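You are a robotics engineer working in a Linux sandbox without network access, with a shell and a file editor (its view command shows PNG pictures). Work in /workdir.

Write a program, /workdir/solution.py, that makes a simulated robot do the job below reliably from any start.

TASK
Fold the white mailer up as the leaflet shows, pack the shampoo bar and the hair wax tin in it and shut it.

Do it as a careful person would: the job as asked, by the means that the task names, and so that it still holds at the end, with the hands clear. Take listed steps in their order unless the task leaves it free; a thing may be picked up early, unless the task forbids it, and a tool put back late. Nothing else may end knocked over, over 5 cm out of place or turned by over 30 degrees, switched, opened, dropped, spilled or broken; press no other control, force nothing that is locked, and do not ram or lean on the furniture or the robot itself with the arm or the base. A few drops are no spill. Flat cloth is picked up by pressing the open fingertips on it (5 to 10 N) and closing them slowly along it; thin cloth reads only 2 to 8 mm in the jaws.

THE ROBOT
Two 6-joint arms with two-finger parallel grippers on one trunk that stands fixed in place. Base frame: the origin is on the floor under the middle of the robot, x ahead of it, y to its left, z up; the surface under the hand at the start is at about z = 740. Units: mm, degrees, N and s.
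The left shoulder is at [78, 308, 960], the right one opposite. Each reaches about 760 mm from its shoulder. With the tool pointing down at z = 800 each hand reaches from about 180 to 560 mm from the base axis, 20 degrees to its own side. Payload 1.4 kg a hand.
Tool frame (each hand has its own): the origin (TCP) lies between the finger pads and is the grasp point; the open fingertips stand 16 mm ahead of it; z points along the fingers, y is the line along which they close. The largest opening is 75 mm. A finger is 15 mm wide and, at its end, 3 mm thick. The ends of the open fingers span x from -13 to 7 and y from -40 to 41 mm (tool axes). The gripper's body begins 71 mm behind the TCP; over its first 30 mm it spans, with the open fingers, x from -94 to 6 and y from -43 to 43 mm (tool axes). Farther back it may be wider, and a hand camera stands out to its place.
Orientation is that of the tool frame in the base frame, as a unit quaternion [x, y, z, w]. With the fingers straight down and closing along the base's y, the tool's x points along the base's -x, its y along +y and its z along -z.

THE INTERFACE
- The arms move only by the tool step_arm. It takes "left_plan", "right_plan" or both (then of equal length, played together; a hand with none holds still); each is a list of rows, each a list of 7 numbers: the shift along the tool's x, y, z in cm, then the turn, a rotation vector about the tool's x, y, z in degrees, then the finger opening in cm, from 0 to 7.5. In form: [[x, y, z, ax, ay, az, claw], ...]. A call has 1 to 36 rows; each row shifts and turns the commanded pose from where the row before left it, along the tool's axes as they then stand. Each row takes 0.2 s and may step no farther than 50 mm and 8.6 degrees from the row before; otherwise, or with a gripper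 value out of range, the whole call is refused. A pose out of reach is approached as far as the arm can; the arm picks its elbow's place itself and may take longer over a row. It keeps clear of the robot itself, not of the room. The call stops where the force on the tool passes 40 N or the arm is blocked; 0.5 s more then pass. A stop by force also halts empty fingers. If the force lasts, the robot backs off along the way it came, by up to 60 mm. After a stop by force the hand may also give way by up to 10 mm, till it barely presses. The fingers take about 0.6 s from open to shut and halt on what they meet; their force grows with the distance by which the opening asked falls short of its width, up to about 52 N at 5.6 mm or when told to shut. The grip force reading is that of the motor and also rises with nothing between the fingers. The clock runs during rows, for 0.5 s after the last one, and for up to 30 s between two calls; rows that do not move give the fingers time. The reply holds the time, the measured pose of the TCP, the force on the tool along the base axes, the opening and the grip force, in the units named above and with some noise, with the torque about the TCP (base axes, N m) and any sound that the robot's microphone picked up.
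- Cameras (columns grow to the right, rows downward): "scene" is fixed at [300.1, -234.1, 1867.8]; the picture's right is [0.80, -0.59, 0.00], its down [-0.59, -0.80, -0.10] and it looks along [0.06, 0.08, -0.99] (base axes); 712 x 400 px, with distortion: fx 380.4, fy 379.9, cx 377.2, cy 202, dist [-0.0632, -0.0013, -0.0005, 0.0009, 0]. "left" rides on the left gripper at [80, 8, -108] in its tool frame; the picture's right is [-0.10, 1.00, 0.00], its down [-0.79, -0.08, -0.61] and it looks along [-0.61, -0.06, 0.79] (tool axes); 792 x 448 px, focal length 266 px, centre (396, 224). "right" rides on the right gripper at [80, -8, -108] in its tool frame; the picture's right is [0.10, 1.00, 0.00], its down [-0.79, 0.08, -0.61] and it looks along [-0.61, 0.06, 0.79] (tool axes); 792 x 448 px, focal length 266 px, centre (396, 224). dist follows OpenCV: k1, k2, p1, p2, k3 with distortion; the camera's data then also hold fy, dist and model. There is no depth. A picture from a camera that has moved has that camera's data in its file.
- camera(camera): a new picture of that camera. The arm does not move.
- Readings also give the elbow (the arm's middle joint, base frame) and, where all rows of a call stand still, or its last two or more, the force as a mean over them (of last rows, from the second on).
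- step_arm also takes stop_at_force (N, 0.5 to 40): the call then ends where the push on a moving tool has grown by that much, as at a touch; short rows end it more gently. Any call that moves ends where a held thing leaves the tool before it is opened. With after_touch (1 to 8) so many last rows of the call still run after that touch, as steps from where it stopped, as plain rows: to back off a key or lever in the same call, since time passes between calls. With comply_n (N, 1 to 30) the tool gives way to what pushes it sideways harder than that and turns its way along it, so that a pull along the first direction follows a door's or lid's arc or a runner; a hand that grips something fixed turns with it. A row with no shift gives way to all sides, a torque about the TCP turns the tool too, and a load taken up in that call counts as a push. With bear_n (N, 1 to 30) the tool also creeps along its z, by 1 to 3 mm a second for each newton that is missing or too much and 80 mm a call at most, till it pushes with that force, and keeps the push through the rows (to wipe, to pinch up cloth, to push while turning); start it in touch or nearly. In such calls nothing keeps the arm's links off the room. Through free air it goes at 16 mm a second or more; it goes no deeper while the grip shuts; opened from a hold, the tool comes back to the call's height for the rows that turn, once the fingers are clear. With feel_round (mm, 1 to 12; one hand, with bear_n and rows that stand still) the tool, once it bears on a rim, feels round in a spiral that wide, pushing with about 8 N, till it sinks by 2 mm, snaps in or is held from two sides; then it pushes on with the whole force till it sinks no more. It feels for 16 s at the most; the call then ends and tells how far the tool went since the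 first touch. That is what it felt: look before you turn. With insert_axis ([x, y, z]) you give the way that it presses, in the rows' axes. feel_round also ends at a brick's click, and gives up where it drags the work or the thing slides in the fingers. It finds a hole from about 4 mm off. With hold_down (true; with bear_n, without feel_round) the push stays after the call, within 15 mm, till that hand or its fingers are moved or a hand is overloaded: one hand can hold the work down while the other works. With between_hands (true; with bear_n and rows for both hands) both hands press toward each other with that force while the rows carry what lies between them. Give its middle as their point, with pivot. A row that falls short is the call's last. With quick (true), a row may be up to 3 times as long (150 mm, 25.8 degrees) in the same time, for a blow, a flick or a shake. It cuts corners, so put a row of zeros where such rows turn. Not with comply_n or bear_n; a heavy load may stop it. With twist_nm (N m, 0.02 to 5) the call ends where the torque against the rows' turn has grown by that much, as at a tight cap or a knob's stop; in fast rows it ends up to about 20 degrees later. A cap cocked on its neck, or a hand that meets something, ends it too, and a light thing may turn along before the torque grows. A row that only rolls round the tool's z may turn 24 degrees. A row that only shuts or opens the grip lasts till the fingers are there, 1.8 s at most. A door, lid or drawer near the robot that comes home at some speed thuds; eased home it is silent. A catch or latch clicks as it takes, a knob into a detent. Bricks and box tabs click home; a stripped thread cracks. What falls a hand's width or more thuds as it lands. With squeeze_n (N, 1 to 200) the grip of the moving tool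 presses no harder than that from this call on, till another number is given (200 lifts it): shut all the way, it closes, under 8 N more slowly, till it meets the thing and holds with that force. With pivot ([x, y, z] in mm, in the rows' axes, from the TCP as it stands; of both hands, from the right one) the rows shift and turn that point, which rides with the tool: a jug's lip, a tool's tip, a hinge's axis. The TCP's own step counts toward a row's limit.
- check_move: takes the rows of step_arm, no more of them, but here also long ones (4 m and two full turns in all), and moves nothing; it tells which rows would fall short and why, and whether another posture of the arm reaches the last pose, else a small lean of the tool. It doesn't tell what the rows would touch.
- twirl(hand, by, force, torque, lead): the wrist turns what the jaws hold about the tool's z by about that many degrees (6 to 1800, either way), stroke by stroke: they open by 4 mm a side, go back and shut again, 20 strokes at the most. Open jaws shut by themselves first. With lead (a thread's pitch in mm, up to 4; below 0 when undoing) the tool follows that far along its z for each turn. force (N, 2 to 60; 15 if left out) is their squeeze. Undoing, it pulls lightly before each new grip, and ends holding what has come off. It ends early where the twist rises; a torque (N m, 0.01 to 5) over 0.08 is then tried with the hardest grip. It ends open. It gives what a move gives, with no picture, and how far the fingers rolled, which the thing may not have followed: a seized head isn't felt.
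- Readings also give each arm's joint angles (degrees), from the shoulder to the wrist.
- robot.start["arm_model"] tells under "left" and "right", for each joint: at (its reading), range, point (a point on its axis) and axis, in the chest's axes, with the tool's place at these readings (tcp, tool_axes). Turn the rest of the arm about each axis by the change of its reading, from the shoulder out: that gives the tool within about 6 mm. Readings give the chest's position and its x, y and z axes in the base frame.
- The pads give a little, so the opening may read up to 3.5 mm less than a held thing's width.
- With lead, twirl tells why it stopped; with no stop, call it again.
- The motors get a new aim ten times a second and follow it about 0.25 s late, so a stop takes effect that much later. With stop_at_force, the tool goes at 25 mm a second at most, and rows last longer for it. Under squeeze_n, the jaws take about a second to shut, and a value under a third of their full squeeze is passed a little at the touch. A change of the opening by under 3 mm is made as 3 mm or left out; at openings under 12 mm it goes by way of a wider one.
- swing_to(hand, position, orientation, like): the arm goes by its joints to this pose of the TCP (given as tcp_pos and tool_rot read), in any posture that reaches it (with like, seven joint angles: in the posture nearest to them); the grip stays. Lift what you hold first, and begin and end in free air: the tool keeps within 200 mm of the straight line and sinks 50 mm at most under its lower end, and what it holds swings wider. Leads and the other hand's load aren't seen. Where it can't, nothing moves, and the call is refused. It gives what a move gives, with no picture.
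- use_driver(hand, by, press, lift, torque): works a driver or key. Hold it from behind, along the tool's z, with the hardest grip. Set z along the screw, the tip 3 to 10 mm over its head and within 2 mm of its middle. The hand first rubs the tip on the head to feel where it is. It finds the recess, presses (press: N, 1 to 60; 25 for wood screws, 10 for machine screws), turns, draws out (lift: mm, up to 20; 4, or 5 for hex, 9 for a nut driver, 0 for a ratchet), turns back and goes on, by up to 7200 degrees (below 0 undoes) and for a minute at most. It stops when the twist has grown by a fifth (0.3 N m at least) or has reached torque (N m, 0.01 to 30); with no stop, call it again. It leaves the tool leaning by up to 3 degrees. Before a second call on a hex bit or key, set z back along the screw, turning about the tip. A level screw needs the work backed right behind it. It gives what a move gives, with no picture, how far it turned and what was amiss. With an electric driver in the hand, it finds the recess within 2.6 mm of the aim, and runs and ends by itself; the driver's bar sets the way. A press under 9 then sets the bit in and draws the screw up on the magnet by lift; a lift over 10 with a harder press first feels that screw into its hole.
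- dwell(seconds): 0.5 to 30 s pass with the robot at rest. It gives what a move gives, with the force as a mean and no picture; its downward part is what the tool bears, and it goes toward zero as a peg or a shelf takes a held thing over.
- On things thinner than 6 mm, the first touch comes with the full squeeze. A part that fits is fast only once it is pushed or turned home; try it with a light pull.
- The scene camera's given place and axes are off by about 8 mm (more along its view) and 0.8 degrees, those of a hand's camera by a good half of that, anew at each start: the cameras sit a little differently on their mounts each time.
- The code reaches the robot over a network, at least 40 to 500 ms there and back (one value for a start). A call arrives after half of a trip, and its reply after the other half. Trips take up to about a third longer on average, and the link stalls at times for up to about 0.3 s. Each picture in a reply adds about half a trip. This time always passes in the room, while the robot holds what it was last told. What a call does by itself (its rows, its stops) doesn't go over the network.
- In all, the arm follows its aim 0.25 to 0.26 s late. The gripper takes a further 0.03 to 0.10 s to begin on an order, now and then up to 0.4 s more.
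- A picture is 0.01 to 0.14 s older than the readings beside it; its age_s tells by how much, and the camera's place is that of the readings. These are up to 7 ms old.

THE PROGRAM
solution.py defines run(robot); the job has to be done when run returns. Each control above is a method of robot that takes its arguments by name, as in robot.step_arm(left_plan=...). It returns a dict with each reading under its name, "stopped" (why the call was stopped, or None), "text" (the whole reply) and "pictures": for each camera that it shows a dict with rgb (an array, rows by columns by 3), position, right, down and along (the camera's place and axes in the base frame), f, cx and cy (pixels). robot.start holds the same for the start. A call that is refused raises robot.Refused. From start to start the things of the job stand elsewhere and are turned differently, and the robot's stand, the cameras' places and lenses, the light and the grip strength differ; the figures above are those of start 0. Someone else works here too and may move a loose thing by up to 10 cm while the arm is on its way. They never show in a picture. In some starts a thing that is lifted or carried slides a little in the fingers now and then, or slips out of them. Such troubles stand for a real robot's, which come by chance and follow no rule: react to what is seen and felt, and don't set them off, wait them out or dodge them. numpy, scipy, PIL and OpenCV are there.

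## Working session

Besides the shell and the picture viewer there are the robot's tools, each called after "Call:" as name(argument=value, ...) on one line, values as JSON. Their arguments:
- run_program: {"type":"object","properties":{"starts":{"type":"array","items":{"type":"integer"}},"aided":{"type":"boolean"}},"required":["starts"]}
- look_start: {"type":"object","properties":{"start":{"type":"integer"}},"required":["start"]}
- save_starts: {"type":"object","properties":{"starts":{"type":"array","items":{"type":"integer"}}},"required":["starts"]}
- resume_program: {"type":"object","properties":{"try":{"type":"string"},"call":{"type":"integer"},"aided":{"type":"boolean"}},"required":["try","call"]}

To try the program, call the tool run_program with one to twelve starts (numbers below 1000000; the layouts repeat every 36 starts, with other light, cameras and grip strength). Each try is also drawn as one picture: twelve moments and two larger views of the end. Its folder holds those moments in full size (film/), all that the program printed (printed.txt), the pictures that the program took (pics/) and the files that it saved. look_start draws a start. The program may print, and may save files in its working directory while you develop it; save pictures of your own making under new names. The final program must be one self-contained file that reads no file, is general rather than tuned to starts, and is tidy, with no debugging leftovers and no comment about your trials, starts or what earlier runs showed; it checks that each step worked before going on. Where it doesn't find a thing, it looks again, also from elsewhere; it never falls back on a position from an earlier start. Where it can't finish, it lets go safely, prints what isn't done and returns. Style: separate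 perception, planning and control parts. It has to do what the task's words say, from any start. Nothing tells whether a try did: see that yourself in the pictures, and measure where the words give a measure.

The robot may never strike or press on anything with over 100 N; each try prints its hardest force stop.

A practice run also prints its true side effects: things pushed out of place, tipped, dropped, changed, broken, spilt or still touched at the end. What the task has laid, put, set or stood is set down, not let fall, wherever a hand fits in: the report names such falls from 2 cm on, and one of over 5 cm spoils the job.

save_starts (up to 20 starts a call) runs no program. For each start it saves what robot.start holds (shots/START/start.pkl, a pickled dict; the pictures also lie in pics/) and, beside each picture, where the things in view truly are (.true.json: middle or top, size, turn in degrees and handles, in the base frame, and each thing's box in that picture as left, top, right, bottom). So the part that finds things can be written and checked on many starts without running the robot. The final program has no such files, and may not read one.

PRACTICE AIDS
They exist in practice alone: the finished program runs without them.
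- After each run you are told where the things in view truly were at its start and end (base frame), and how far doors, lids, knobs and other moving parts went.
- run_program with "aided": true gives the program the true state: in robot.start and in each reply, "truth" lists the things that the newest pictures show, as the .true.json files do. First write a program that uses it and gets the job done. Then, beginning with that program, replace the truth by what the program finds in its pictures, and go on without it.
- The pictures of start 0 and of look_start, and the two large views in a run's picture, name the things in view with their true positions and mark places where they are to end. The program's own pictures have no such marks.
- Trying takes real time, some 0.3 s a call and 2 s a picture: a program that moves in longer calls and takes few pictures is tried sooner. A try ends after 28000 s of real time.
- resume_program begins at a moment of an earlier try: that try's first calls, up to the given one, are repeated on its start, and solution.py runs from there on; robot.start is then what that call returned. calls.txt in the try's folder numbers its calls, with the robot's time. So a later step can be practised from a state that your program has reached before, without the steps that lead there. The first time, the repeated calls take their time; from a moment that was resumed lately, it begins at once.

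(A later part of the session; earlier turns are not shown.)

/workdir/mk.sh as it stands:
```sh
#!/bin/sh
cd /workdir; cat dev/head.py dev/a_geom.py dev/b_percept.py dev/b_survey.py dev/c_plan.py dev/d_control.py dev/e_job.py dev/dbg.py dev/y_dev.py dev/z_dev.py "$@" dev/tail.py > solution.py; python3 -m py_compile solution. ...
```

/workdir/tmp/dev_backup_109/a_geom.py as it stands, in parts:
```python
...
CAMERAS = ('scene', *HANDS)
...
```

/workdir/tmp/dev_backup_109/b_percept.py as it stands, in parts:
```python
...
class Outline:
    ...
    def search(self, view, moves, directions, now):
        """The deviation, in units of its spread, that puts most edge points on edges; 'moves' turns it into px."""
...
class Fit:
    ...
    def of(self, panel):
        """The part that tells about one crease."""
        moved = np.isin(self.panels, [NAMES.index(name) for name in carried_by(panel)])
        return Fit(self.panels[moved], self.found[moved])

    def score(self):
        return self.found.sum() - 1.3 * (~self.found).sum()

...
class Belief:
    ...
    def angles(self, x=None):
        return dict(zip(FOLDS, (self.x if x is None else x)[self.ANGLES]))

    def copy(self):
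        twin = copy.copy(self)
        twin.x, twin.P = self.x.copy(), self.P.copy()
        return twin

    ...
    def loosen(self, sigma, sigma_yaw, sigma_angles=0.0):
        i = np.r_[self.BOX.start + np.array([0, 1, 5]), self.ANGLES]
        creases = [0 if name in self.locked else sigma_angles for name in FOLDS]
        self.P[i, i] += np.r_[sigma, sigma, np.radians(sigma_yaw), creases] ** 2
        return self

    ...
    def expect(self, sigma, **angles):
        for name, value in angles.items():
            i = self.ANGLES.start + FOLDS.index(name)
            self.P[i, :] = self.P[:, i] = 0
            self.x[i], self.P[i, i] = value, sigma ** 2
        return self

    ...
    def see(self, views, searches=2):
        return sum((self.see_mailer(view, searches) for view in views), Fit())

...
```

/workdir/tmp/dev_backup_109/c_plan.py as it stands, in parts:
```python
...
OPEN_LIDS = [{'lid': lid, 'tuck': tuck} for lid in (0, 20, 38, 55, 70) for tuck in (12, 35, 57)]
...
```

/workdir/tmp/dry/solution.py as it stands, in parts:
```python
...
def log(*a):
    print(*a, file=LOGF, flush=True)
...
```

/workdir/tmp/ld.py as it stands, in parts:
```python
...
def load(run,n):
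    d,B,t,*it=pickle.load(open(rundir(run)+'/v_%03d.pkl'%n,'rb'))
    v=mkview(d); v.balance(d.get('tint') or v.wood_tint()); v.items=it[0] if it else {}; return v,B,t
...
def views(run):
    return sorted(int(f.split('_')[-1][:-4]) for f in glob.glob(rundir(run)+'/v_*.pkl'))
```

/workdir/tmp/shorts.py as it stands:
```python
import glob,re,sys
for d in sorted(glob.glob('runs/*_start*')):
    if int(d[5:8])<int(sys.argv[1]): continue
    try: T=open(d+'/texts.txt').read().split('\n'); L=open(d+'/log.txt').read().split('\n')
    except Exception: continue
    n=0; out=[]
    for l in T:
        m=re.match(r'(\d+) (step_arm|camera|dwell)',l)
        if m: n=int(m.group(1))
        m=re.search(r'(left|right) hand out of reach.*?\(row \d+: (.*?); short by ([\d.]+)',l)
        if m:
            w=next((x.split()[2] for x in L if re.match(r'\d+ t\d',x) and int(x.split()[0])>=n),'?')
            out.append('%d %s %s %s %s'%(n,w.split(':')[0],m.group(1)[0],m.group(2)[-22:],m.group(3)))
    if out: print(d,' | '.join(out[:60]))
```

View /workdir/tmp/a.png

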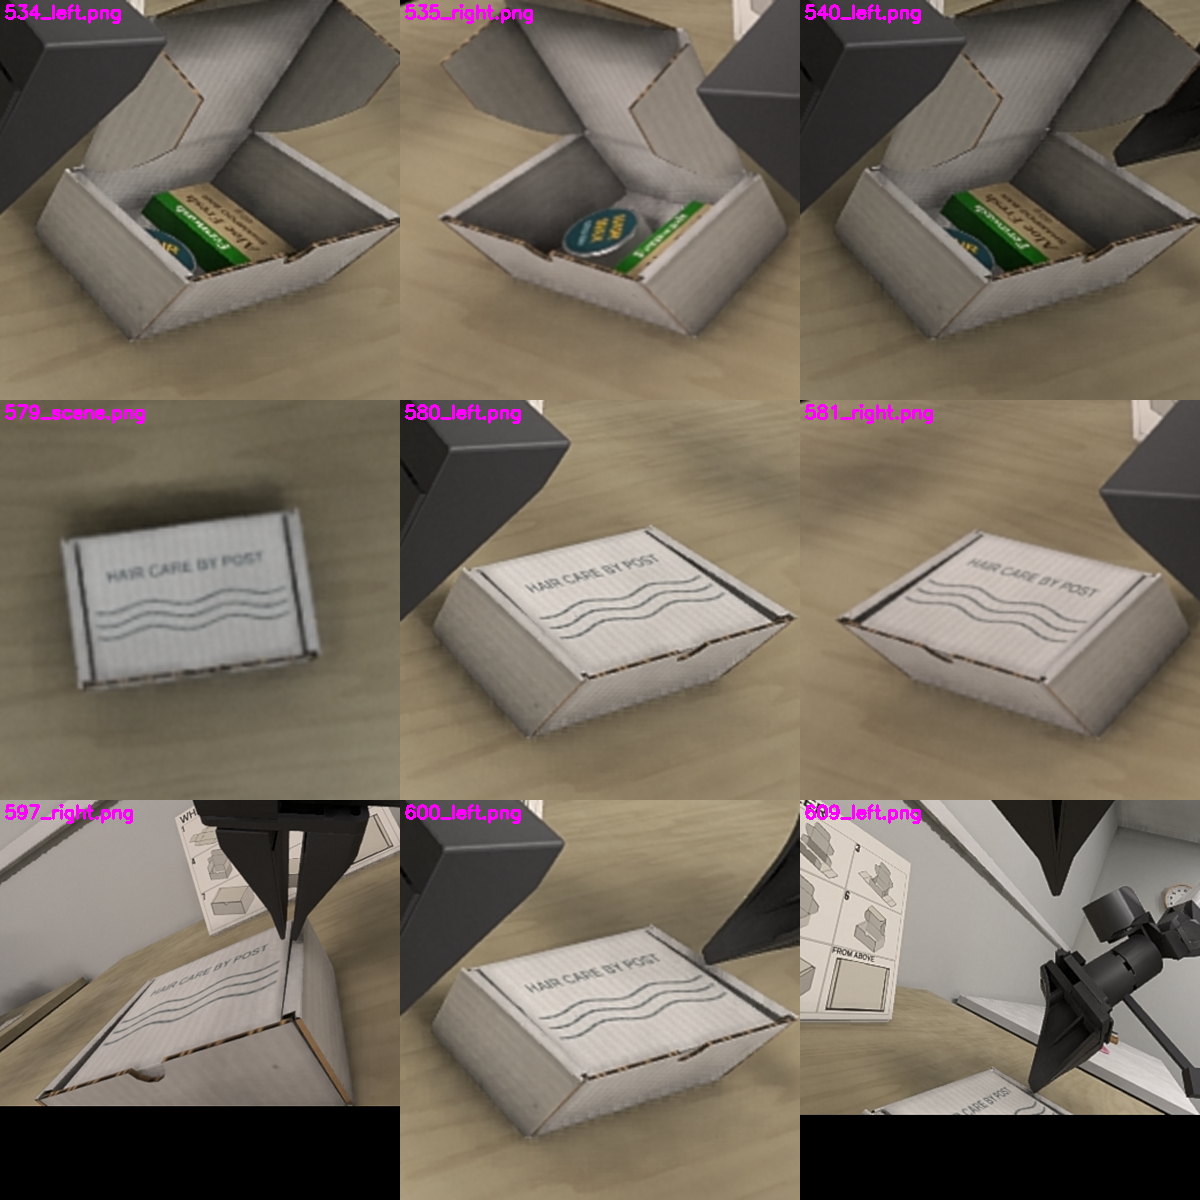

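```bash
cd /workdir && awk '/def take_best/{f=1} f{print; n++} n>24{exit}' dev/b_percept.py; awk '/^class Fit/{f=1} f{print; n++} n>32{exit}' dev/b_percept.py; awk '/    def see\(/{f=1} f{print; n++} n>48{exit}' dev/b_percept.py; cat tmp/ld.py; echo '{"troubles": 2}' > tmp/plan.json; ./mk.sh; cp solution.py tmp/dry/solution.py
```

```text
    def take_best(self, views, guesses, enough=2.0):
        """Becomes the guess that fits the views best, or the first that fits well enough."""
        best = None
        for guess in guesses:
            fit = guess.see(views, 3)
            if best is None or fit.score() > best.score():
                best, self.x, self.P = fit, guess.x, guess.P
            if best.confirms(enough):
                break
        return best

    def rebend(self, views, prior, fit, panels):
        """Searches anew for each of these creases that the fit denies; the prior takes on the angles found.
        An angle at which the panel would hardly show does not count."""
        for panel in panels:
            if fit.of(panel).denies(0.55):
                for angle in range(0, 131, 16):
                    guess = prior.copy().expect(7, **{panel: angle})
                    other = guess.see(views, 3)
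                    if other.score() > fit.score() and len(other.of(panel).found) > 16:
                        fit, self.x, self.P = other, guess.x, guess.P
                prior.expect(4, **{panel: self.angles()[panel]})
        return fit

    def find_again(self, views, priors):
class Fit:
    """For each edge point that should be in view: its panel, and whether it was found."""

    def __init__(self, panels=(), found=()):
        self.panels, self.found = np.array(panels, int), np.array(found, bool)

    def __add__(self, other):
        return Fit(np.r_[self.panels, other.panels], np.r_[self.found, other.found])

    def of(self, panel):
        """The part that tells about one crease."""
        moved = np.isin(self.panels, [NAMES.index(name) for name in carried_by(panel)])
        return Fit(self.panels[moved], self.found[moved])

    def score(self):
        return self.found.sum() - 1.3 * (~self.found).sum()

    def confirms(self, share):
        return len(self.found) >= 10 and self.found.mean() >= share

    def denies(self, share, points=10):
        return len(self.found) >= points and self.found.mean() < share


class Belief:
    """Joint estimate of the arms' and cameras' errors, the mailer's pose and its crease angles."""
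    ARM = np.r_[np.radians([0.5, 0.5, 0.7, 2.5, 2.0, 3.0] + [0.4] * 6 + [0.7] * 4), 8, 8, 3,
                np.radians([0.45] * 3), 3, 3, 6]
    SCENE = np.r_[np.radians([0.8] * 3), 8, 8, 16]
    WANDER = np.r_[np.radians([0.04] * 3 + [0.1] * 3), 0.3, 0.3, 0.3]
    JITTER = np.r_[np.radians([0.15] * 3), 0.6, 0.6, 0.6]
    PART = {'left': slice(0, 25), 'right': slice(25, 50), 'scene': slice(50, 56)}
    BOX, ANGLES = slice(56, 62), slice(62, 62 + len(FOLDS))
    def see(self, views, searches=2):
        return sum((self.see_mailer(view, searches) for view in views), Fit())

    def take_best(self, views, guesses, enough=2.0):
        """Becomes the guess that fits the views best, or the first that fits well enough."""
        best = None
        for guess in guesses:
            fit = guess.see(views, 3)
            if best is None or fit.score() > best.score():
                best, self.x, self.P = fit, guess.x, guess.P
            if best.confirms(enough):
                break
        return best

    def rebend(self, views, prior, fit, panels):
        """Searches anew for each of these creases that the fit denies; the prior takes on the angles found.
        An angle at which the panel would hardly show does not count."""
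        for panel in panels:
            if fit.of(panel).denies(0.55):
                for angle in range(0, 131, 16):
                    guess = prior.copy().expect(7, **{panel: angle})
                    other = guess.see(views, 3)
                    if other.score() > fit.score() and len(other.of(panel).found) > 16:
                        fit, self.x, self.P = other, guess.x, guess.P
                prior.expect(4, **{panel: self.angles()[panel]})
        return fit

    def find_again(self, views, priors):
        """Searches for a mailer that has moved, and then for the creases that have changed with that."""
        fit = self.take_best(views, (guess for prior in priors for guess in prior.elsewhere()), 0.8)
        if fit.confirms(0.5) and not fit.confirms(0.8):
            loose = [name for name in FOLDS if name not in self.locked]
            fit = self.rebend(views, self.copy().loosen(3, 1.5), fit, loose)
        return fit

    def elsewhere(self):
        """Guesses for a mailer that is not where it was thought to be, the nearest first."""
        yield self.copy().loosen(10, 4, 3)
        for yaw in (0, 25, -25):
            for x, y in [(0, 0)] + arc(0, 0, 70, 0, 300, 6):
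                yield self.copy().move_box(self.frame() @ hom(turn(UP, yaw), [x, y, 0]), 25, 8).loosen(0, 0, 2)
import sys,pickle,glob; sys.path.insert(0,'/workdir/tmp/dry')
from solution import *
def rundir(run):
    return sorted(glob.glob('/workdir/runs/%s*'%run),key=len)[0]
def mkview(d):
    v=View.__new__(View); v.__dict__.update(d); v.rgb=v.rgb.astype('float32')+0.5
    red, green, blue = np.log(v.rgb + 4).transpose(2, 0, 1)
    v.shade, v.cool, v.green = (green + blue) / 2, blue - red, green - (red + blue) / 2
    return v
def load(run,n):
    d,B,t,*it=pickle.load(open(rundir(run)+'/v_%03d.pkl'%n,'rb'))
    v=mkview(d); v.balance(d.get('tint') or v.wood_tint()); v.items=it[0] if it else {}; return v,B,t
def after(run,n):
    fs=sorted(glob.glob(rundir(run)+'/g_*.pkl'),key=lambda f:int(f.split('_')[-1][:-4]))
    return next(pickle.load(open(f,'rb')) for f in fs if int(f.split('_')[-1][:-4])>=n)
def views(run):
    return sorted(int(f.split('_')[-1][:-4]) for f in glob.glob(rundir(run)+'/v_*.pkl'))
```

Call:
run_program(starts=[237,243], aided=true)

```text
start 237: the program ran to its end; ended at 1007 s after 588 calls; force stops 0; side effects: none; picture: runs/110_start237/film.png
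truly, at the start (base frame, mm): white mailer middle [450.0, -155.0, 741.0], turned 41.0 degrees; shampoo bar middle [531.0, 314.0, 750.0], turned -39.0 degrees; white mailer inside top [448.0, -152.0, 743.0], turned 41.0 degrees; hair wax tin middle [394.0, -381.0, 749.0], turned -144.0 degrees; white mailer left wall top middle [339.0, -252.0, 741.0], turned to -0.0 degrees (shut 90.0, open 0.0); white mailer left outer wall middle [364.0, -230.0, 741.0], turned to -0.0 degrees (shut 90.0, open 0.0); white mailer left inner wall middle [314.0, -274.0, 741.0], turned to -0.0 degrees (shut 90.0, open 0.0); white mailer left back ear middle [320.0, -162.0, 741.0], turned to 0.0 degrees (shut 90.0, open 0.0); white mailer left front ear middle [426.0, -283.0, 741.0], turned to -0.0 degrees (shut 90.0, open 0.0); white mailer left lid wing middle [272.0, -95.0, 741.0], turned to 0.0 degrees (shut 90.0, open 0.0); white mailer back wall middle [396.0, -93.0, 741.0], turned to -0.0 degrees (shut 90.0, open 0.0); white mailer front wall middle [504.0, -217.0, 741.0], turned to 0.0 degrees (shut 90.0, open 0.0); white mailer lid middle [343.0, -33.0, 741.0], turned to -0.0 degrees (shut 90.0, open 0.0); white mailer right back ear middle [475.0, -27.0, 741.0], turned to 0.0 degrees (shut 90.0, open 0.0); white mailer tuck flap middle [293.0, 25.0, 741.0], turned to -0.0 degrees (shut 90.0, open 0.0); white mailer right outer wall middle [536.0, -80.0, 741.0], turned to -0.0 degrees (shut 90.0, open 0.0)
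truly, at the end (base frame, mm): white mailer right wall top middle [408.0, -85.0, 802.0], turned to 94.2 degrees (shut 90.0, open 0.0); white mailer left wall top middle [409.0, 75.0, 802.0], turned to 93.9 degrees (shut 90.0, open 0.0); white mailer right outer wall middle [408.0, -89.0, 772.0], turned to 89.6 degrees (shut 90.0, open 0.0); white mailer left outer wall middle [409.0, 78.0, 772.0], turned to 89.6 degrees (shut 90.0, open 0.0); white mailer right inner wall middle [408.0, -82.0, 772.0], turned to 85.1 degrees (shut 90.0, open 0.0); white mailer right lid wing middle [409.0, -77.0, 778.0], turned to 90.0 degrees (shut 90.0, open 0.0); white mailer left inner wall middle [409.0, 71.0, 772.0], turned to 85.4 degrees (shut 90.0, open 0.0); white mailer left lid wing middle [410.0, 67.0, 778.0], turned to 89.0 degrees (shut 90.0, open 0.0); white mailer lid middle [409.0, -5.0, 800.0], turned to 91.5 degrees (shut 90.0, open 0.0); white mailer front wall middle [356.0, -5.0, 772.0], turned to 89.3 degrees (shut 90.0, open 0.0); white mailer tuck flap middle [359.0, -5.0, 771.0], turned to 88.1 degrees (shut 90.0, open 0.0); white mailer back wall middle [459.0, -5.0, 772.0], turned to 91.1 degrees (shut 90.0, open 0.0)
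truly, parts that move: white mailer left wall top turns from 90 (shut) to 0 (open) degrees: -0 at the start, -0 to 98 on the way, 93.9 at the end; white mailer left outer wall turns from 90 (shut) to 0 (open) degrees: -0 at the start, -0 to 90.5 on the way, 89.6 at the end; white mailer left inner wall turns from 90 (shut) to 0 (open) degrees: -0 at the start, -0 to 112.8 on the way, 85.4 at the end; white mailer left back ear turns from 90 (shut) to 0 (open) degrees: 0 at the start, -23.5 to 160.6 on the way, 89.4 at the end; white mailer left front ear turns from 90 (shut) to 0 (open) degrees: -0 at the start, -17.7 to 164.3 on the way, 89.4 at the end; white mailer left lid wing turns from 90 (shut) to 0 (open) degrees: 0 at the start, 0 to 146.7 on the way, 89 at the end; white mailer back wall turns from 90 (shut) to 0 (open) degrees: -0 at the start, -0 to 144.9 on the way, 91.1 at the end; white mailer front wall turns from 90 (shut) to 0 (open) degrees: 0 at the start, 0 to 142.8 on the way, 89.3 at the end
Trouble when trying to make room on the right: stopped in row 3 (right hand): the held thing left the tool; the commanded pose is now the measured one.

start 243: the program ran to its end; ended at 1242 s after 563 calls; force stops 0; side effects: none; picture: runs/110_start243/film.png
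truly, at the start (base frame, mm): white mailer middle [559.0, -45.0, 741.0], turned 83.0 degrees; shampoo bar middle [530.0, 269.0, 750.0], turned -105.0 degrees; white mailer inside top [555.0, -45.0, 743.0], turned 83.0 degrees; hair wax tin middle [461.0, -325.0, 749.0], turned 76.0 degrees
truly, at the end (base frame, mm): white mailer left wall top middle [408.0, 78.0, 802.0], turned to 93.9 degrees (shut 90.0, open 0.0); white mailer right wall top middle [408.0, -82.0, 802.0], turned to 94.0 degrees (shut 90.0, open 0.0); white mailer left outer wall middle [408.0, 82.0, 772.0], turned to 89.6 degrees (shut 90.0, open 0.0); white mailer right outer wall middle [408.0, -85.0, 772.0], turned to 89.6 degrees (shut 90.0, open 0.0); white mailer left inner wall middle [408.0, 75.0, 772.0], turned to 85.4 degrees (shut 90.0, open 0.0); white mailer left lid wing middle [409.0, 71.0, 778.0], turned to 89.0 degrees (shut 90.0, open 0.0); white mailer right inner wall middle [408.0, -78.0, 772.0], turned to 85.3 degrees (shut 90.0, open 0.0); white mailer right lid wing middle [409.0, -74.0, 778.0], turned to 89.0 degrees (shut 90.0, open 0.0); white mailer lid middle [408.0, -2.0, 800.0], turned to 91.5 degrees (shut 90.0, open 0.0); white mailer front wall middle [356.0, -2.0, 772.0], turned to 89.3 degrees (shut 90.0, open 0.0); white mailer tuck flap middle [359.0, -2.0, 771.0], turned to 88.1 degrees (shut 90.0, open 0.0); white mailer back wall middle [459.0, -2.0, 772.0], turned to 91.1 degrees (shut 90.0, open 0.0)
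truly, parts that move: white mailer left lid wing turns from 90 (shut) to 0 (open) degrees: 0 at the start, 0 to 147.9 on the way, 89 at the end; white mailer left inner wall turns from 90 (shut) to 0 (open) degrees: -0 at the start, -0 to 110.9 on the way, 85.4 at the end; white mailer left back ear turns from 90 (shut) to 0 (open) degrees: 0 at the start, -26.9 to 160.6 on the way, 89.4 at the end; white mailer left wall top turns from 90 (shut) to 0 (open) degrees: -0 at the start, -0 to 98.2 on the way, 93.9 at the end; white mailer left outer wall turns from 90 (shut) to 0 (open) degrees: -0 at the start, -0 to 90.5 on the way, 89.6 at the end; white mailer right lid wing turns from 90 (shut) to 0 (open) degrees: 0 at the start, -1.4 to 147.1 on the way, 89 at the end; white mailer right back ear turns from 90 (shut) to 0 (open) degrees: 0 at the start, -26.9 to 169.2 on the way, 89.5 at the end; white mailer lid turns from 90 (shut) to 0 (open) degrees: -0 at the start, -20.2 to 91.5 on the way, 91.5 at the end
```

```bash
cd /workdir && python3 tmp/shorts.py 110; grep MARGIN runs/110_start243/log.txt | cut -c1-150; tail -12 runs/110_start237/log.txt | cut -c1-150; cat > tmp/lidchk.py <<'E'
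import sys; sys.path.insert(0,'/workdir/tmp')
from ld import *
import os
from multiprocessing import Pool
def one(d):
    run=d.split('/')[-1]
    try:
        if 'DONE' not in open(d+'/log.txt').read(): return None
        ns=views(run)[-3:]; L=[load(run,n) for n in ns]; V=[l[0] for l in L]; B=L[-1][1]
        R=[]
        for s in [{'lid':91,'tuck':88}]+OPEN_LIDS:
            g=B.copy().loosen(2,1,1).expect(6,**s); f=g.see(V,3); a=g.angles()
            R.append((f.score(),'%d/%d->%.0f/%.0f %.0f(%.2f/%d)'%(s['lid'],s['tuck'],a['lid'],a['tuck'],f.score(),f.found.mean(),len(f.found))))
        return '%-13s '%run+R[0][1]+' || '+' | '.join(r[1] for r in sorted(R[1:],reverse=True)[:2])
    except Exception as e: return None
if __name__=='__main__':
    D=[d for d in sorted(glob.glob('/workdir/runs/*_start*')) if int(d.split('/')[-1][:3])>=int(sys.argv[1]) and os.path.exists(d+'/log.txt')]
    for r in Pool(6).map(one,D):
        if r: print(r)
E
OMP_NUM_THREADS=1 python3 tmp/lidchk.py 88
```

```text
575 t980 follow:1472 l[32 -51 77] d[2 -4 -1] F[0 2 -0] w51 L74 T101 b91 end[0.6 -28.7] | 
576 t981 follow:1472 l[31 -52 77] d[1 -5 -1] F[-2 -0 1] w51 L74 T101 b91 end[0.6 -28.7] | 
577 t982 follow:1472 l[31 -53 68] d[1 -1 2] F[-1 0 3] w51 L81 T98 b91 end[0.8 -39.2] | tuck=98 lid=81
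578 t984 shut_lid:2163 l[27 -52 53] d[-3 1 -3] F[-1 1 5] w51 | tuck=88 lid=92
579 t985 shut_lid:2165 l[25 -51 51] d[-5 2 -5] F[-0 -0 9] w51 | 
581 t996 let_go:1436 l[28 -52 64] d[-2 1 -3] F[-0 -0 -2] w51 | 
582 t998 let_go:1437 l[-26 -68 105] d[-1 1 -2] F[2 1 -1] w75 | 
583 t1002 let_go:1436 r[83 2 67] d[4 -6 -9] F[-0 -0 -2] w0 | 
584 t1003 let_go:1437 r[115 -35 107] d[5 -8 -10] F[-2 3 -0] w0 | 
585 t1007 shut_lid:2172 l[-341 -82 179] d[-1 -0 -1] F[1 -2 -1] w75 r[340 -77 180] d[-0 -1 0] F[-2 -4 1] w75 | 
DONE 1006.7 B[410 -1 -90] topR=90/94 topL=90/94 innerR=90/85 innerL=90/85
topR=94 topL=94 outerR=90 outerL=90 innerR=85 wingR=90 innerL=85 wingL=89 lid=92 front=89 tuck=88 back=91
088_start140  91/88->93/88 328(0.85/501) || 38/12->45/11 234(0.75/544) | 38/57->44/75 200(0.72/561)
088_start145  91/88->96/88 402(0.87/572) || 20/12->38/12 244(0.76/548) | 55/12->42/5 222(0.75/533)
088_start146  91/88->88/85 383(0.88/528) || 55/35->51/36 148(0.71/438) | 55/57->49/59 139(0.70/436)
088_start147  91/88->93/88 347(0.83/563) || 38/12->46/11 204(0.72/577) | 55/12->52/10 189(0.71/552)
088_start148  91/88->93/88 372(0.86/544) || 38/12->49/8 288(0.77/603) | 55/35->49/33 286(0.78/571)
088_start149  91/88->92/88 346(0.85/528) || 38/12->45/14 186(0.71/563) | 55/35->45/35 156(0.68/572)
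088_start150  91/88->93/88 352(0.83/577) || 38/12->49/10 184(0.70/593) | 55/57->50/58 175(0.72/495)
089_start140  91/88->93/88 328(0.84/523) || 55/12->52/9 266(0.77/572) | 38/12->44/15 258(0.75/596)
089_start151  91/88->95/88 330(0.85/498) || 38/12->43/12 166(0.72/476) | 20/12->41/12 154(0.71/467)
089_start152  91/88->92/88 327(0.83/539) || 55/12->46/9 229(0.75/551) | 38/12->44/16 193(0.70/609)
089_start153  91/88->92/88 362(0.85/558) || 38/12->49/16 230(0.74/573) | 38/57->41/61 228(0.73/617)
089_start154  91/88->93/88 389(0.85/587) || 38/12->50/14 300(0.78/606) | 70/35->54/27 290(0.79/561)
089_start155  91/88->92/88 326(0.84/521) || 38/12->42/9 261(0.77/565) | 55/12->44/4 258(0.77/552)
089_start156  91/88->93/88 312(0.82/537) || 20/12->40/4 233(0.75/539) | 38/12->40/6 232(0.75/538)
089_start157  91/88->92/88 340(0.84/547) || 55/12->50/7 212(0.73/557) | 20/12->46/20 193(0.71/591)
089_start158  91/88->92/88 344(0.84/542) || 38/12->44/14 281(0.77/598) | 55/12->52/7 260(0.76/580)
089_start159  91/88->93/88 343(0.82/594) || 55/12->51/7 166(0.69/594) | 38/12->48/13 164(0.68/596)
089_start160  91/88->92/88 362(0.84/569) || 55/57->44/62 160(0.69/551) | 38/57->44/62 154(0.69/552)
089_start161  91/88->92/88 407(0.90/524) || 55/12->52/13 293(0.79/578) | 38/12->48/9 271(0.77/586)
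093_start192  91/88->91/88 304(0.83/495) || 55/12->46/11 210(0.73/553) | 55/35->45/40 178(0.70/569)
093_start193  91/88->93/88 218(0.80/402) || 55/12->54/13 82(0.65/418) | 55/57->50/62 79(0.67/341)
093_start195  91/88->93/88 296(0.83/489) || 70/57->88/58 140(0.69/494) | 20/12->33/13 118(0.66/527)
094_start192  91/88->95/88 314(0.83/512) || 38/12->46/11 191(0.72/520) | 55/35->45/39 184(0.70/587)
095_start193  91/88->93/88 222(0.81/401) || 55/12->55/11 96(0.66/420) | 55/35->54/33 85(0.68/331)
096_start195  91/88->94/89 302(0.84/484) || 20/12->29/12 146(0.69/509) | 70/57->88/58 142(0.69/482)
104_start152  91/88->92/88 328(0.83/535) || 55/12->46/10 235(0.76/529) | 55/35->44/39 175(0.70/584)
104_start157  91/88->92/88 370(0.85/565) || 38/12->48/11 214(0.73/577) | 38/35->43/34 210(0.71/619)
104_start210  91/88->85/86 305(0.81/535) || 38/12->41/12 124(0.67/508) | 55/12->68/14 81(0.64/454)
104_start212  91/88->92/88 405(0.89/545) || 55/57->45/63 227(0.74/565) | 55/12->52/12 211(0.73/547)
104_start218  91/88->94/88 464(0.90/611) || 20/12->38/15 287(0.78/591) | 38/12->41/10 276(0.77/575)
104_start221  91/88->92/88 343(0.82/582) || 38/12->49/11 204(0.72/584) | 70/12->56/8 194(0.70/631)
107_start194  91/88->93/88 356(0.86/522) || 55/57->43/56 257(0.76/579) | 38/57->43/55 257(0.76/579)
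107_start229  91/88->90/88 312(0.83/508) || 38/12->37/12 212(0.75/497) | 55/12->60/12 132(0.68/479)
110_start237  91/88->93/88 362(0.87/514) || 55/12->45/4 314(0.80/574) | 38/12->43/9 289(0.78/581)
110_start243  91/88->92/88 307(0.86/447) || 38/12->42/12 169(0.74/417) | 38/57->44/58 117(0.69/423)
```

```bash
cd /workdir && awk '/    def see_mailer/{f=1} f{print; n++} /    def see\(/{if(f)exit}' dev/b_percept.py; awk '/^class View/{f=1} f{print; n++} /^class Fit/{if(f)exit}' dev/b_percept.py; awk '/^class Sight/{f=1} f{print; n++} n>62{exit}' dev/b_survey.py
```

```text
    def see_mailer(self, view, searches=2):
        """Fits the mailer's edges in a picture, and learns from that if enough of them are found."""
        n = len(self.x)
        base = self.camera(view)

        def shift(x):
            D = inv(base) @ self.camera(view, x)
            return np.r_[logr(D[:3, :3]), D[:3, 3]]

        link = self.derivative(shift, self.PART[view.name])[1]
        root = np.diag(np.r_[np.zeros(n), self.JITTER])
        root[:n, :n] = np.linalg.cholesky(self.P)
        loose = np.vstack([root[self.ANGLES], root[self.BOX][[0, 1, 5]]])
        deviation = np.zeros(n + 6)
        for reach in [0] * searches + [4, 3, 3]:
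            z = np.r_[self.x, np.zeros(6)] + root @ deviation
            camera = self.camera(view, z[:n]) @ hom(rotv(z[n:n + 3]), z[n + 3:])
            edges = Outline(view, camera, self.box(z[:n]), self.angles(z[:n]), self.robot_depth(view, camera))
            if len(edges.index) < 12:
                return Fit()
            by_camera, by_state = self.edge_jacobians(view, camera, edges, z[:n])
            moves = np.hstack([by_state + by_camera @ link, by_camera]) @ root
            if not reach:
                directions = [*np.linalg.svd(moves, full_matrices=False)[2][:10], *map(unit, loose)]
                deviation = edges.search(view, moves, directions, deviation)
                continue
            offset, found = edges.match(view, reach)
            step = np.zeros(n + 6)
            for scale in (2.0, 1.4, 1.0, 0.8, 0.7):
                w = found / (1 + ((offset - moves @ step) / scale) ** 2) ** 2
                information = np.eye(n + 6) + (moves * w[:, None]).T @ moves
                step = np.linalg.solve(information, (moves * w[:, None]).T @ offset - deviation)
            deviation = deviation + step
        fit = Fit(edges.panel, found & (np.abs(offset - moves @ step) < 1.5))
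        if fit.confirms(0.55):
            self.x = self.x + (root @ deviation)[:n]
            self.P = (root @ np.linalg.solve(information, root.T))[:n, :n]
            self.P = (self.P + self.P.T) / 2
        return fit

    def see(self, views, searches=2):
class View:
    """One picture, with its lens and the arms' readings at that time. Colours are kept as logarithms."""

    def __init__(self, name, picture, readings):
        self.name, self.readings = name, readings
        self.nominal = hom(frame(picture['along'], picture['right']), picture['position'])
        self.f = np.array([picture['f'], picture.get('fy', picture['f'])], float)
        self.c = np.array([picture['cx'], picture['cy']], float) - 0.5
        self.dist = picture.get('dist')
        self.rgb = cv2.GaussianBlur(np.asarray(picture['rgb'], np.float32), (0, 0), 0.7)
        red, green, blue = np.log(self.rgb + 4).transpose(2, 0, 1)
        self.shade, self.cool, self.green = (green + blue) / 2, blue - red, green - (red + blue) / 2

    def wood_tint(self):
        """The tint of the table, which is the warmest of the large things in view."""
        wood = np.abs(self.cool - np.percentile(self.cool, 8) - 0.03) < 0.07
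        return np.median(self.cool[wood]), np.median(self.green[wood])

    def balance(self, tint):
        """Counts the colours from those of the table."""
        self.cool, self.green = self.cool - tint[0], self.green - tint[1]
        wood = np.abs(self.cool) < 0.08
        self.shade = self.shade - (np.median(self.shade[wood]) if wood.mean() > 0.05 else np.median(self.shade) - 0.1)

    def pixels(self, points):
        """Pixels of points that are given in the camera's frame."""
        xy = points[..., :2] / np.maximum(points[..., 2:], 1.0)
        if self.dist is not None:
            k1, k2, p1, p2, k3 = self.dist
            x, y = xy[..., 0], xy[..., 1]
            r2 = np.minimum(x * x + y * y, 2.5)
            s = 1 + r2 * (k1 + r2 * (k2 + r2 * k3))
            xy = np.stack([x * s + 2 * p1 * x * y + p2 * (r2 + 2 * x * x),
                           y * s + p1 * (r2 + 2 * y * y) + 2 * p2 * x * y], -1)
        return xy * self.f + self.c

    def within(self, uv, margin=3):
        h, w = self.shade.shape
        u, v = uv[..., 0], uv[..., 1]
        return (u > margin) & (u < w - 1 - margin) & (v > margin) & (v < h - 1 - margin)

    @staticmethod
    def sample(image, uv):
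        grid = np.clip(uv, -1e4, 1e4).astype(np.float32).reshape(-1, uv.shape[-2], 2)
        values = cv2.remap(image, grid[..., 0], grid[..., 1], cv2.INTER_LINEAR, borderMode=cv2.BORDER_REPLICATE)
        return values.reshape(uv.shape[:-1] + image.shape[2:])


def find_fingertip(image, uv, up):
    """Pixel of the end of a dark finger that points along 'up' and is expected at uv, or None."""
    side = np.array([-up[1], up[0]])
    a, b = np.arange(-40, 28, 0.25), np.arange(-30, 30.1, 0.25)
    grey = View.sample(image, uv + a[:, None, None] * up + b[None, :, None] * side)
    dark = np.percentile(grey[a < -26], 8)
    if np.percentile(grey[a > 14], 10) < 1.6 * dark + 10:
        return None
    labels = cv2.connectedComponents((grey < (dark + np.percentile(grey[a > 0], 35)) / 2).astype(np.uint8))[1]
    root = labels[np.searchsorted(a, -30)]
    if not root.any():
        return None
    finger = labels == np.bincount(root[root > 0]).argmax()
    width = finger.sum(1) * 0.25
    end = np.nonzero(width > 1.5)[0].max()
    if a[end] > 24 or end < 40 or width[end - 16] > 14:
        return None
    last = finger[end - 10:end - 2]
    return uv + a[end] * up + (last * b).sum() / last.sum() * side


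def edge_samples(step=5.0):
    """Points along the panels' borders: place, outward direction, panel, and the panel across a crease or -1."""
    rows = []
    for name, (parent, _, _, outline) in PANELS.items():
        corners = np.array(outline, float)
        joined = [m for m in NAMES if m == parent or PANELS[m][0] == name]
        for a, b in zip(corners, np.roll(corners, -1, 0)):
            d = unit(b - a)
            out = np.array([d[1], -d[0]])
            n = max(1, round(np.linalg.norm(b - a) / step))
            for u in (np.arange(n) + 0.5) / n:
                p = a + u * (b - a)
                across = [NAMES.index(m) for m in joined if inside(PANELS[m][3], p + 0.5 * out)]
                rows.append([*p, 0, *out, 0, NAMES.index(name), across[0] if across else -1])
    rows = np.array(rows)
    return rows[:, :3], rows[:, 3:6], rows[:, 6].astype(int), rows[:, 7].astype(int)


EDGE_AT, EDGE_OUT, EDGE_PANEL, EDGE_ACROSS = edge_samples()
MOVES_WITH = np.array([[m in carried_by(f) for f in FOLDS] for m in NAMES])


def first_panel(poses, eye, points, skip):
    """For rays from the eye through the points: where each first meets a panel (1 at the point), else inf."""
    nearest = np.full(len(points), np.inf)
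    for i, name in enumerate(NAMES):
        back = inv(poses[i])
        e, d = apply(back, eye), (points - eye) @ back[:3, :3].T
        t = (np.copysign(CARD / 2, e[2]) - e[2]) / np.where(np.abs(d[:, 2]) < 1e-9, 1e-9, d[:, 2])
        hit = (t > 0) & (skip != i) & inside(PANELS[name][3], e[:2] + t[:, None] * d[:, :2])
        nearest = np.where(hit, np.minimum(nearest, t), nearest)
    return nearest


class Outline:
    """The mailer's edges as a camera should see them."""

    def __init__(self, view, camera, box, angles, hidden):
        local = panel_poses(angles)
        self.poses = poses = np.array([box @ local[n] for n in NAMES])
        eye = camera[:3, 3]
        R, t = poses[EDGE_PANEL, :3, :3], poses[EDGE_PANEL, :3, 3]
        height = ((eye - poses[:, :3, 3]) * poses[:, :3, 2]).sum(1)
        face = np.sign(height)
        normal = R[:, :, 2] * face[EDGE_PANEL, None]
        world = np.einsum('nij,nj->ni', R, EDGE_AT) + t + normal * CARD / 2
        out = np.einsum('nij,nj->ni', R, EDGE_OUT)
        ray = world - eye
        distance = np.linalg.norm(ray, axis=1)
        ray /= distance[:, None]
        to_camera = inv(camera)
        seen_at = apply(to_camera, world)
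        uv = view.pixels(seen_at)
        tangent = view.pixels(apply(to_camera, world + 0.5 * np.cross(normal, out))) - uv
        n = tangent[:, ::-1] * [1, -1] / (np.linalg.norm(tangent, axis=1, keepdims=True) + 1e-9)
        spread = ((view.pixels(apply(to_camera, world + 0.5 * out)) - uv) * n).sum(1) * 2
        n *= np.sign(spread)[:, None]
        cut = EDGE_ACROSS < 0
        keep = (seen_at[:, 2] > 25) & view.within(uv) & (np.abs(spread) > 0.12) & ((normal * ray).sum(1) < -0.15)
        keep &= cut | (face[EDGE_ACROSS] != face[EDGE_PANEL])
        keep &= view.sample(hidden, uv) > distance
        k = np.nonzero(keep)[0]
        own = EDGE_PANEL[k]
        lean = (3.0 / np.abs(spread[k]))[:, None] * out[k]
        free = first_panel(poses, eye, world[k] - np.minimum(1, 3 / np.linalg.norm(lean, axis=1))[:, None] * lean, own)
        beyond = first_panel(poses, eye, world[k] + 1.5 * lean, own)
        seen = free > 1 - 2.0 / distance[k]
        core = cut[k] & (-(out[k] * ray[k]).sum(1) * CARD * view.f[0] / distance[k] > 1.2)
        clear = np.isinf(beyond)
        level = np.abs(beyond - 1) * distance[k] < 2.0
        use = seen & (clear | ((beyond > 1) & ~level))
        k = k[use]
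        self.index, self.panel = k, EDGE_PANEL[k]
        self.world, self.local, self.uv, self.n = world[k], seen_at[k], uv[k], n[k]
        self.core, self.facing = core[use], normal[k, 2]

    def evidence(self, view, reach):
        """Offsets across the edges (px), and how much each looks like the border of white card."""
        s = np.arange(-reach - 3, reach + 3.1, 0.5)
        line = self.uv[:, None] + s[None, :, None] * self.n[:, None]
        shade, cool = view.sample(view.shade, line), view.sample(view.cool, line)
        darker, warmer = (c[:, 4:-8] - c[:, 8:-4] for c in (shade, cool))
        within = [(c[:, :-12] + c[:, 2:-10]) / 2 for c in (shade, cool)]
        white = np.interp(self.facing, [-0.4, 0.2], [0.0, 0.17])[:, None]
        card = ramp(within[0], -1.25, -0.95) * ramp(within[1], white - 0.09, white) * ramp(within[1], 0.55, 0.42)
        darker = np.where(darker > 0, darker, np.where(self.core[:, None], 0, 0.6 * darker))
        return s[6:-6], card * np.hypot(darker, 1.3 * np.maximum(warmer, 0)) * view.within(line[:, 6:-6], 1)

    def peaks(self, view, reach):
        """As evidence, but only where it is strongest along the line, and from 0 to 1."""
        s, strength = self.evidence(view, reach)
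        peak = np.zeros(strength.shape, bool)
        peak[:, 1:-1] = (strength[:, 1:-1] >= strength[:, :-2]) & (strength[:, 1:-1] > strength[:, 2:])
        return s, strength, peak * ramp(strength, 0.035, 0.2)

    def match(self, view, reach):
        """For each edge point: the offset of the edge in the picture (px), and whether there is one."""
        s, strength, peaks = self.peaks(view, reach)
        score = peaks * np.exp(-0.5 * (s / (0.7 * reach)) ** 2)
        i, k = np.arange(len(score)), np.clip(score.argmax(1), 1, len(s) - 2)
        a, b, c = strength[i, k - 1], strength[i, k], strength[i, k + 1]
        return s[k] + 0.5 * np.clip(0.5 * (a - c) / np.minimum(a - 2 * b + c, -1e-6), -1, 1), peaks[i, k] > 0.1

    def search(self, view, moves, directions, now):
        """The deviation, in units of its spread, that puts most edge points on edges; 'moves' turns it into px."""
        spread = np.linalg.norm(moves, axis=1)
        s, _, peaks = self.peaks(view, int(np.clip(3 * np.percentile(spread, 97), 6, 60)))
        rows, best = np.arange(len(peaks)), now
        for blur in [b for b in (12, 6, 3) if b < 1.5 * np.median(spread)] + [1.5]:
            gain = cv2.GaussianBlur(cv2.dilate(np.sqrt(peaks).astype(np.float32), np.ones((1, int(blur) * 2 + 1))), (0, 1), blur)
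            gain[:, [0, -1]] = 0
            for u in [*directions, *directions]:
                along = moves @ u
                n = int(min(7 * np.abs(along).max() / blur, 60))
                tried = best + np.linspace(-3.5, 3.5, 2 * n + 1)[:, None] * u * (n > 0)
                k = np.clip(np.round(2 * ((tried - now) @ moves.T - s[0])), 0, len(s) - 1).astype(int)
                best = tried[(gain[rows, k].sum(1) - 0.5 * (tried ** 2).sum(1)).argmax()]
        return best


class Fit:
class Sight:
    """A view together with where its camera is thought to be."""

    def __init__(self, view, belief):
        self.view, self.camera = view, belief.camera(view)
        self.hidden = belief.robot_depth(view, self.camera)
        for name, pose in panel_poses(belief.angles()).items():
            corners = apply(belief.box() @ pose, [(x, y, 0) for x, y in PANELS[name][3]])
            local = apply(inv(self.camera), np.maximum(corners, [-np.inf, -np.inf, TABLE + 15]))
            if corners[:, 2].max() > TABLE + 25 and local[:, 2].min() > 15:
                cv2.fillPoly(self.hidden, [np.clip(view.pixels(local), -5e3, 5e3).astype(np.int32)], 0)

    def project(self, points):
        """Pixels of points, and whether the camera has them in plain view."""
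        local = apply(inv(self.camera), points)
        uv = self.view.pixels(local)
        free = self.view.sample(self.hidden, uv) > np.linalg.norm(local, axis=-1)
        return uv, free & self.view.within(uv) & (local[..., 2] > 25) & (np.abs(local[..., :2]).max(-1) < 1.6 * local[..., 2])


class TableMap:
    """What a camera shows of the plane of the table, as seen from above."""
    STEP = 6.0
    XS, YS = np.arange(60, 900, STEP), np.arange(-720, 720, STEP)

    def __init__(self, sight):
        self.grid = np.stack(np.meshgrid(self.XS, self.YS, [TABLE], indexing='ij'), -1)[:, :, 0]
        uv, self.seen = sight.project(self.grid)
        cool, shade = (sight.view.sample(image, uv) for image in (sight.view.cool, sight.view.shade))
        grey = np.clip((cool - 0.06) / 0.12, 0, 1)
        self.wood = (self.seen * (1 - grey)).astype(np.float32)
        self.card = (self.seen * grey * np.clip((shade + 0.35) / 0.35, 0, 1)).astype(np.float32)

    @classmethod
    def blank(cls, yaw, size=48):
        """The flat blank as a stencil, with the middle of its floor panel in the middle."""
        stencil = np.zeros((2 * size + 1, 2 * size + 1), np.uint8)
        for *_, outline in PANELS.values():
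            corners = np.array(outline) @ turn(UP, yaw)[:2, :2].T / cls.STEP + size
            cv2.fillPoly(stencil, [np.round(16 * corners[:, ::-1]).astype(np.int32)], 1, shift=4)
        return stencil

    def find_blank(self):
        """How well the flat blank fits at best (up to 2), and its x, y and yaw there."""
        within = 2 * self.card - self.seen.astype(np.float32)
        fits = []
        for yaw in range(0, 360, 4):
            stencil = self.blank(yaw)
            core = cv2.erode(stencil, np.ones((3, 3), np.uint8))
            ring = cv2.dilate(stencil, np.ones((7, 7), np.uint8)) - stencil
            score = sum(cv2.filter2D(image, -1, part.astype(np.float32) / part.sum(), borderType=cv2.BORDER_CONSTANT)
                        for image, part in ((within, core), (self.wood - self.card, ring)))
            i, j = np.unravel_index(score.argmax(), score.shape)
            fits.append((score[i, j], self.XS[i], self.YS[j], yaw))
        return max(fits)


def free_table(table_map, box):
    """From where to where, along x, the middle of the table is free but for the flat blank."""
    grid = table_map.grid
    local = apply(inv(box), grid)[..., :2]
    blank = np.any([inside(outline, local) for *_, outline in PANELS.values()], 0)
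    counted = (np.abs(grid[..., 1]) < 400) & (cv2.dilate(blank.astype(np.uint8), np.ones((7, 7), np.uint8)) == 0)
```

```bash
cd /workdir && cat > tmp/lidchk2.py <<'E'
import sys; sys.path.insert(0,'/workdir/tmp')
from ld import *
import os,re
from multiprocessing import Pool
def one(job):
    run,ns=job
    try:
        L=[load(run,n) for n in ns]; V=[l[0] for l in L]; B=L[-1][1]
        if [v.name for v in V]!=list(CAMERAS): return None
        A={}
        for l in L: A.update(l[2][1])
        if 'lid' not in A: return None
        R=[]
        for s in [{'lid':91,'tuck':88}]+OPEN_LIDS:
            g=B.copy().loosen(2,1,1).expect(6,**s); f=g.see(V,3); a=g.angles(); p=f.of('lid')
            R.append((a['lid'],a['tuck'],f.found.sum(),len(f.found),p.found.sum(),len(p.found)))
        return run,ns[0],A['lid'],A.get('tuck',-1),np.array(R)
    except Exception as e: return None
if __name__=='__main__':
    J=[]
    for d in sorted(glob.glob('/workdir/runs/*_start*')):
        run=d.split('/')[-1]
        if int(run[:3])<77 or not os.path.exists(d+'/log.txt'): continue
        m=re.search(r'==== (\d+) t\d+ shut the lid',open(d+'/log.txt').read())
        if not m: continue
        ns=[n for n in views(run) if n>=int(m.group(1))-2]
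        J+=[(run,[n,n+1,n+2]) for n in ns if n+1 in ns and n+2 in ns]
    R=[r for r in Pool(6).map(one,J) if r]; pickle.dump(R,open('/workdir/tmp/lids.pkl','wb')); print(len(R))
E
OMP_NUM_THREADS=1 python3 tmp/lidchk2.py; python3 - <<'E'
import pickle,numpy as np
R=pickle.load(open('/workdir/tmp/lids.pkl','rb'))
np.set_printoptions(precision=2,suppress=True,linewidth=200)
crit={'score1.3':lambda r:r[:,2]-1.3*(r[:,3]-r[:,2]),'score3':lambda r:r[:,2]-3*(r[:,3]-r[:,2]),'score5':lambda r:r[:,2]-5*(r[:,3]-r[:,2]),'share':lambda r:r[:,2]/r[:,3],'lidshare':lambda r:r[:,4]/np.maximum(r[:,5],1)}
for k,f in crit.items():
    for name,sel in (('shut',lambda l:l>85),('open<30',lambda l:l<30),('open>30',lambda l:30<=l<85)):
        m=[]
        for run,n,l,t,r in R:
            if sel(l):
                s=f(r); shut=(r[:,0]>78)&(r[:,1]>75)
                if shut.any(): m.append(s[shut].max()-s[~shut].max())
        m=np.sort(m)
        if len(m): print('%-9s%-8s n=%d mean %.2f sd %.2f'%(k,name,len(m),m.mean(),m.std()),m[:3],m[-3:])
E
```

```text
119
score1.3 shut     n=59 mean 134.06 sd 45.01 [48.1 61.4 63.6] [223.5 225.7 234.9]
score1.3 open<30  n=58 mean -193.79 sd 69.34 [-376.4 -352.1 -297.7] [-70.7 -67.5 -60.8]
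score1.3 open>30  n=2 mean -18.60 sd 113.60 [-132.2   95. ] [-132.2   95. ]
score3   shut     n=59 mean 236.25 sd 64.26 [128. 134. 138.] [365. 368. 394.]
score3   open<30  n=58 mean -256.91 sd 106.58 [-534. -492. -444.] [-99. -78. -27.]
score3   open>30  n=2 mean -5.00 sd 202.00 [-207.  197.] [-207.  197.]
score5   shut     n=59 mean 352.66 sd 91.99 [200. 206. 208.] [527. 534. 589.]
score5   open<30  n=58 mean -331.41 sd 158.12 [-748. -628. -626.] [-49. -36.  49.]
score5   open>30  n=2 mean 11.00 sd 306.00 [-295.  317.] [-295.  317.]
share    shut     n=59 mean 0.11 sd 0.03 [0.06 0.06 0.06] [0.16 0.17 0.17]
share    open<30  n=58 mean -0.09 sd 0.04 [-0.22 -0.17 -0.17] [-0.03 -0.02  0.01]
share    open>30  n=2 mean -0.01 sd 0.10 [-0.11  0.1 ] [-0.11  0.1 ]
lidshare shut     n=59 mean 0.45 sd 0.06 [0.36 0.36 0.36] [0.57 0.59 0.62]
lidshare open<30  n=58 mean -0.29 sd 0.13 [-0.63 -0.62 -0.6 ] [-0.13 -0.1  -0.1 ]
lidshare open>30  n=2 mean 0.29 sd 0.14 [0.14 0.43] [0.14 0.43]
```

```bash
cd /workdir && python3 - <<'E'
import pickle,numpy as np
R=pickle.load(open('/workdir/tmp/lids.pkl','rb'))
np.set_printoptions(precision=0,suppress=True,linewidth=200)
for run,n,l,t,r in R:
    if 30<=l<85 or run=='110_start237':
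        s=r[:,2]-1.3*(r[:,3]-r[:,2]); o=np.argsort(-s)
        print(run,n,l,t,'shut',r[0],'best',r[o[0]],r[o[1]],'best lidshare',r[(r[:,4]/r[:,5]).argmax()])
np.set_printoptions(precision=1)
for w in (0,1,2,3,4):
    f=lambda r:r[:,2]-1.3*(r[:,3]-r[:,2])-w*(r[:,5]-r[:,4])
    for name,sel in (('shut',lambda l:l>85),('open<30',lambda l:l<30),('open>30',lambda l:30<=l<85)):
        m=[]
        for run,n,l,t,r in R:
            if sel(l):
                s=f(r); shut=(r[:,0]>78)&(r[:,1]>75)
                if shut.any(): m.append(s[shut].max()-s[~shut].max())
        m=np.sort(m); print(w,'%-8s n=%d mean %.0f sd %.0f'%(name,len(m),m.mean(),m.std()),m[:3],m[-3:])
np.set_printoptions(precision=2)
for name,sel in (('shut',lambda l:l>85),('open',lambda l:l<60)):
    a=[];b=[]
    for run,n,l,t,r in R:
        if sel(l):
            s=r[:,2]-1.3*(r[:,3]-r[:,2]); op=r[:,0]<72; k=np.where(op,s,-1e9).argmax(); a.append(r[k,4]/r[k,5]); b.append(r[0,4]/r[0,5])
    print(name,'lid share of best open guess',np.percentile(a,[0,5,50,95,100]),'of shut guess',np.percentile(b,[0,5,50,95,100]))
E
```

```text
086_start141 532 55.7 11.5 shut [ 91.  88. 331. 436.  50.  52.] best [ 55.  11. 406. 467. 165. 203.] [ 55.  11. 403. 464. 164. 200.] best lidshare [ 91.  88. 331. 436.  50.  52.]
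088_start140 542 80.8 97.2 shut [ 93.  88. 426. 501. 101. 102.] best [ 93.  88. 426. 501. 101. 102.] [ 45.  11. 409. 544. 132. 235.] best lidshare [ 93.  88. 426. 501. 101. 102.]
110_start237 533 -4.6 54.8 shut [ 92.  88. 407. 523.  43.  91.] best [ -5.  56. 528. 631. 161. 194.] [ -4.  55. 526. 631. 159. 194.] best lidshare [ -5.  56. 528. 631. 161. 194.]
110_start237 586 91.5 88.1 shut [ 93.  88. 448. 514.  92.  92.] best [ 93.  88. 448. 514.  92.  92.] [ 45.   4. 461. 574. 124. 199.] best lidshare [ 93.  88. 448. 514.  92.  92.]
0 shut     n=59 mean 134 sd 45 [48.1 61.4 63.6] [223.5 225.7 234.9]
0 open<30  n=58 mean -194 sd 69 [-376.4 -352.1 -297.7] [-70.7 -67.5 -60.8]
0 open>30  n=2 mean -19 sd 114 [-132.2   95. ] [-132.2   95. ]
1 shut     n=59 mean 231 sd 53 [123.1 148.8 151.1] [322.  327.5 374.7]
1 open<30  n=58 mean -223 sd 108 [-460.1 -411.4 -362.3] [22.1 37.5 55.2]
1 open>30  n=2 mean 50 sd 147 [-96.2 197. ] [-96.2 197. ]
2 shut     n=59 mean 327 sd 63 [198.1 224.8 232.7] [431.5 442.  523.7]
2 open<30  n=58 mean -254 sd 149 [-568.1 -446.4 -431.3] [113.5 150.1 170.9]
2 open>30  n=2 mean 119 sd 180 [-61.2 299. ] [-61.2 299. ]
3 shut     n=59 mean 423 sd 76 [273.1 300.8 303.7] [544.5 562.  672.7]
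3 open<30  n=58 mean -284 sd 190 [-676.1 -504.4 -500.3] [189.5 274.4 280.9]
3 open>30  n=2 mean 187 sd 214 [-27.2 401. ] [-27.2 401. ]
4 shut     n=59 mean 518 sd 90 [348.1 374.7 376.8] [672.5 682.  821.1]
4 open<30  n=58 mean -315 sd 233 [-784.1 -596.4 -575.2] [265.5 390.4 390.9]
4 open>30  n=2 mean 255 sd 248 [  6.8 503. ] [  6.8 503. ]
shut lid share of best open guess [0.25 0.31 0.51 0.6  0.63] of shut guess [0.84 0.9  1.   1.   1.  ]
open lid share of best open guess [0.13 0.16 0.87 0.92 0.96] of shut guess [0.04 0.05 0.59 0.7  0.96]
```

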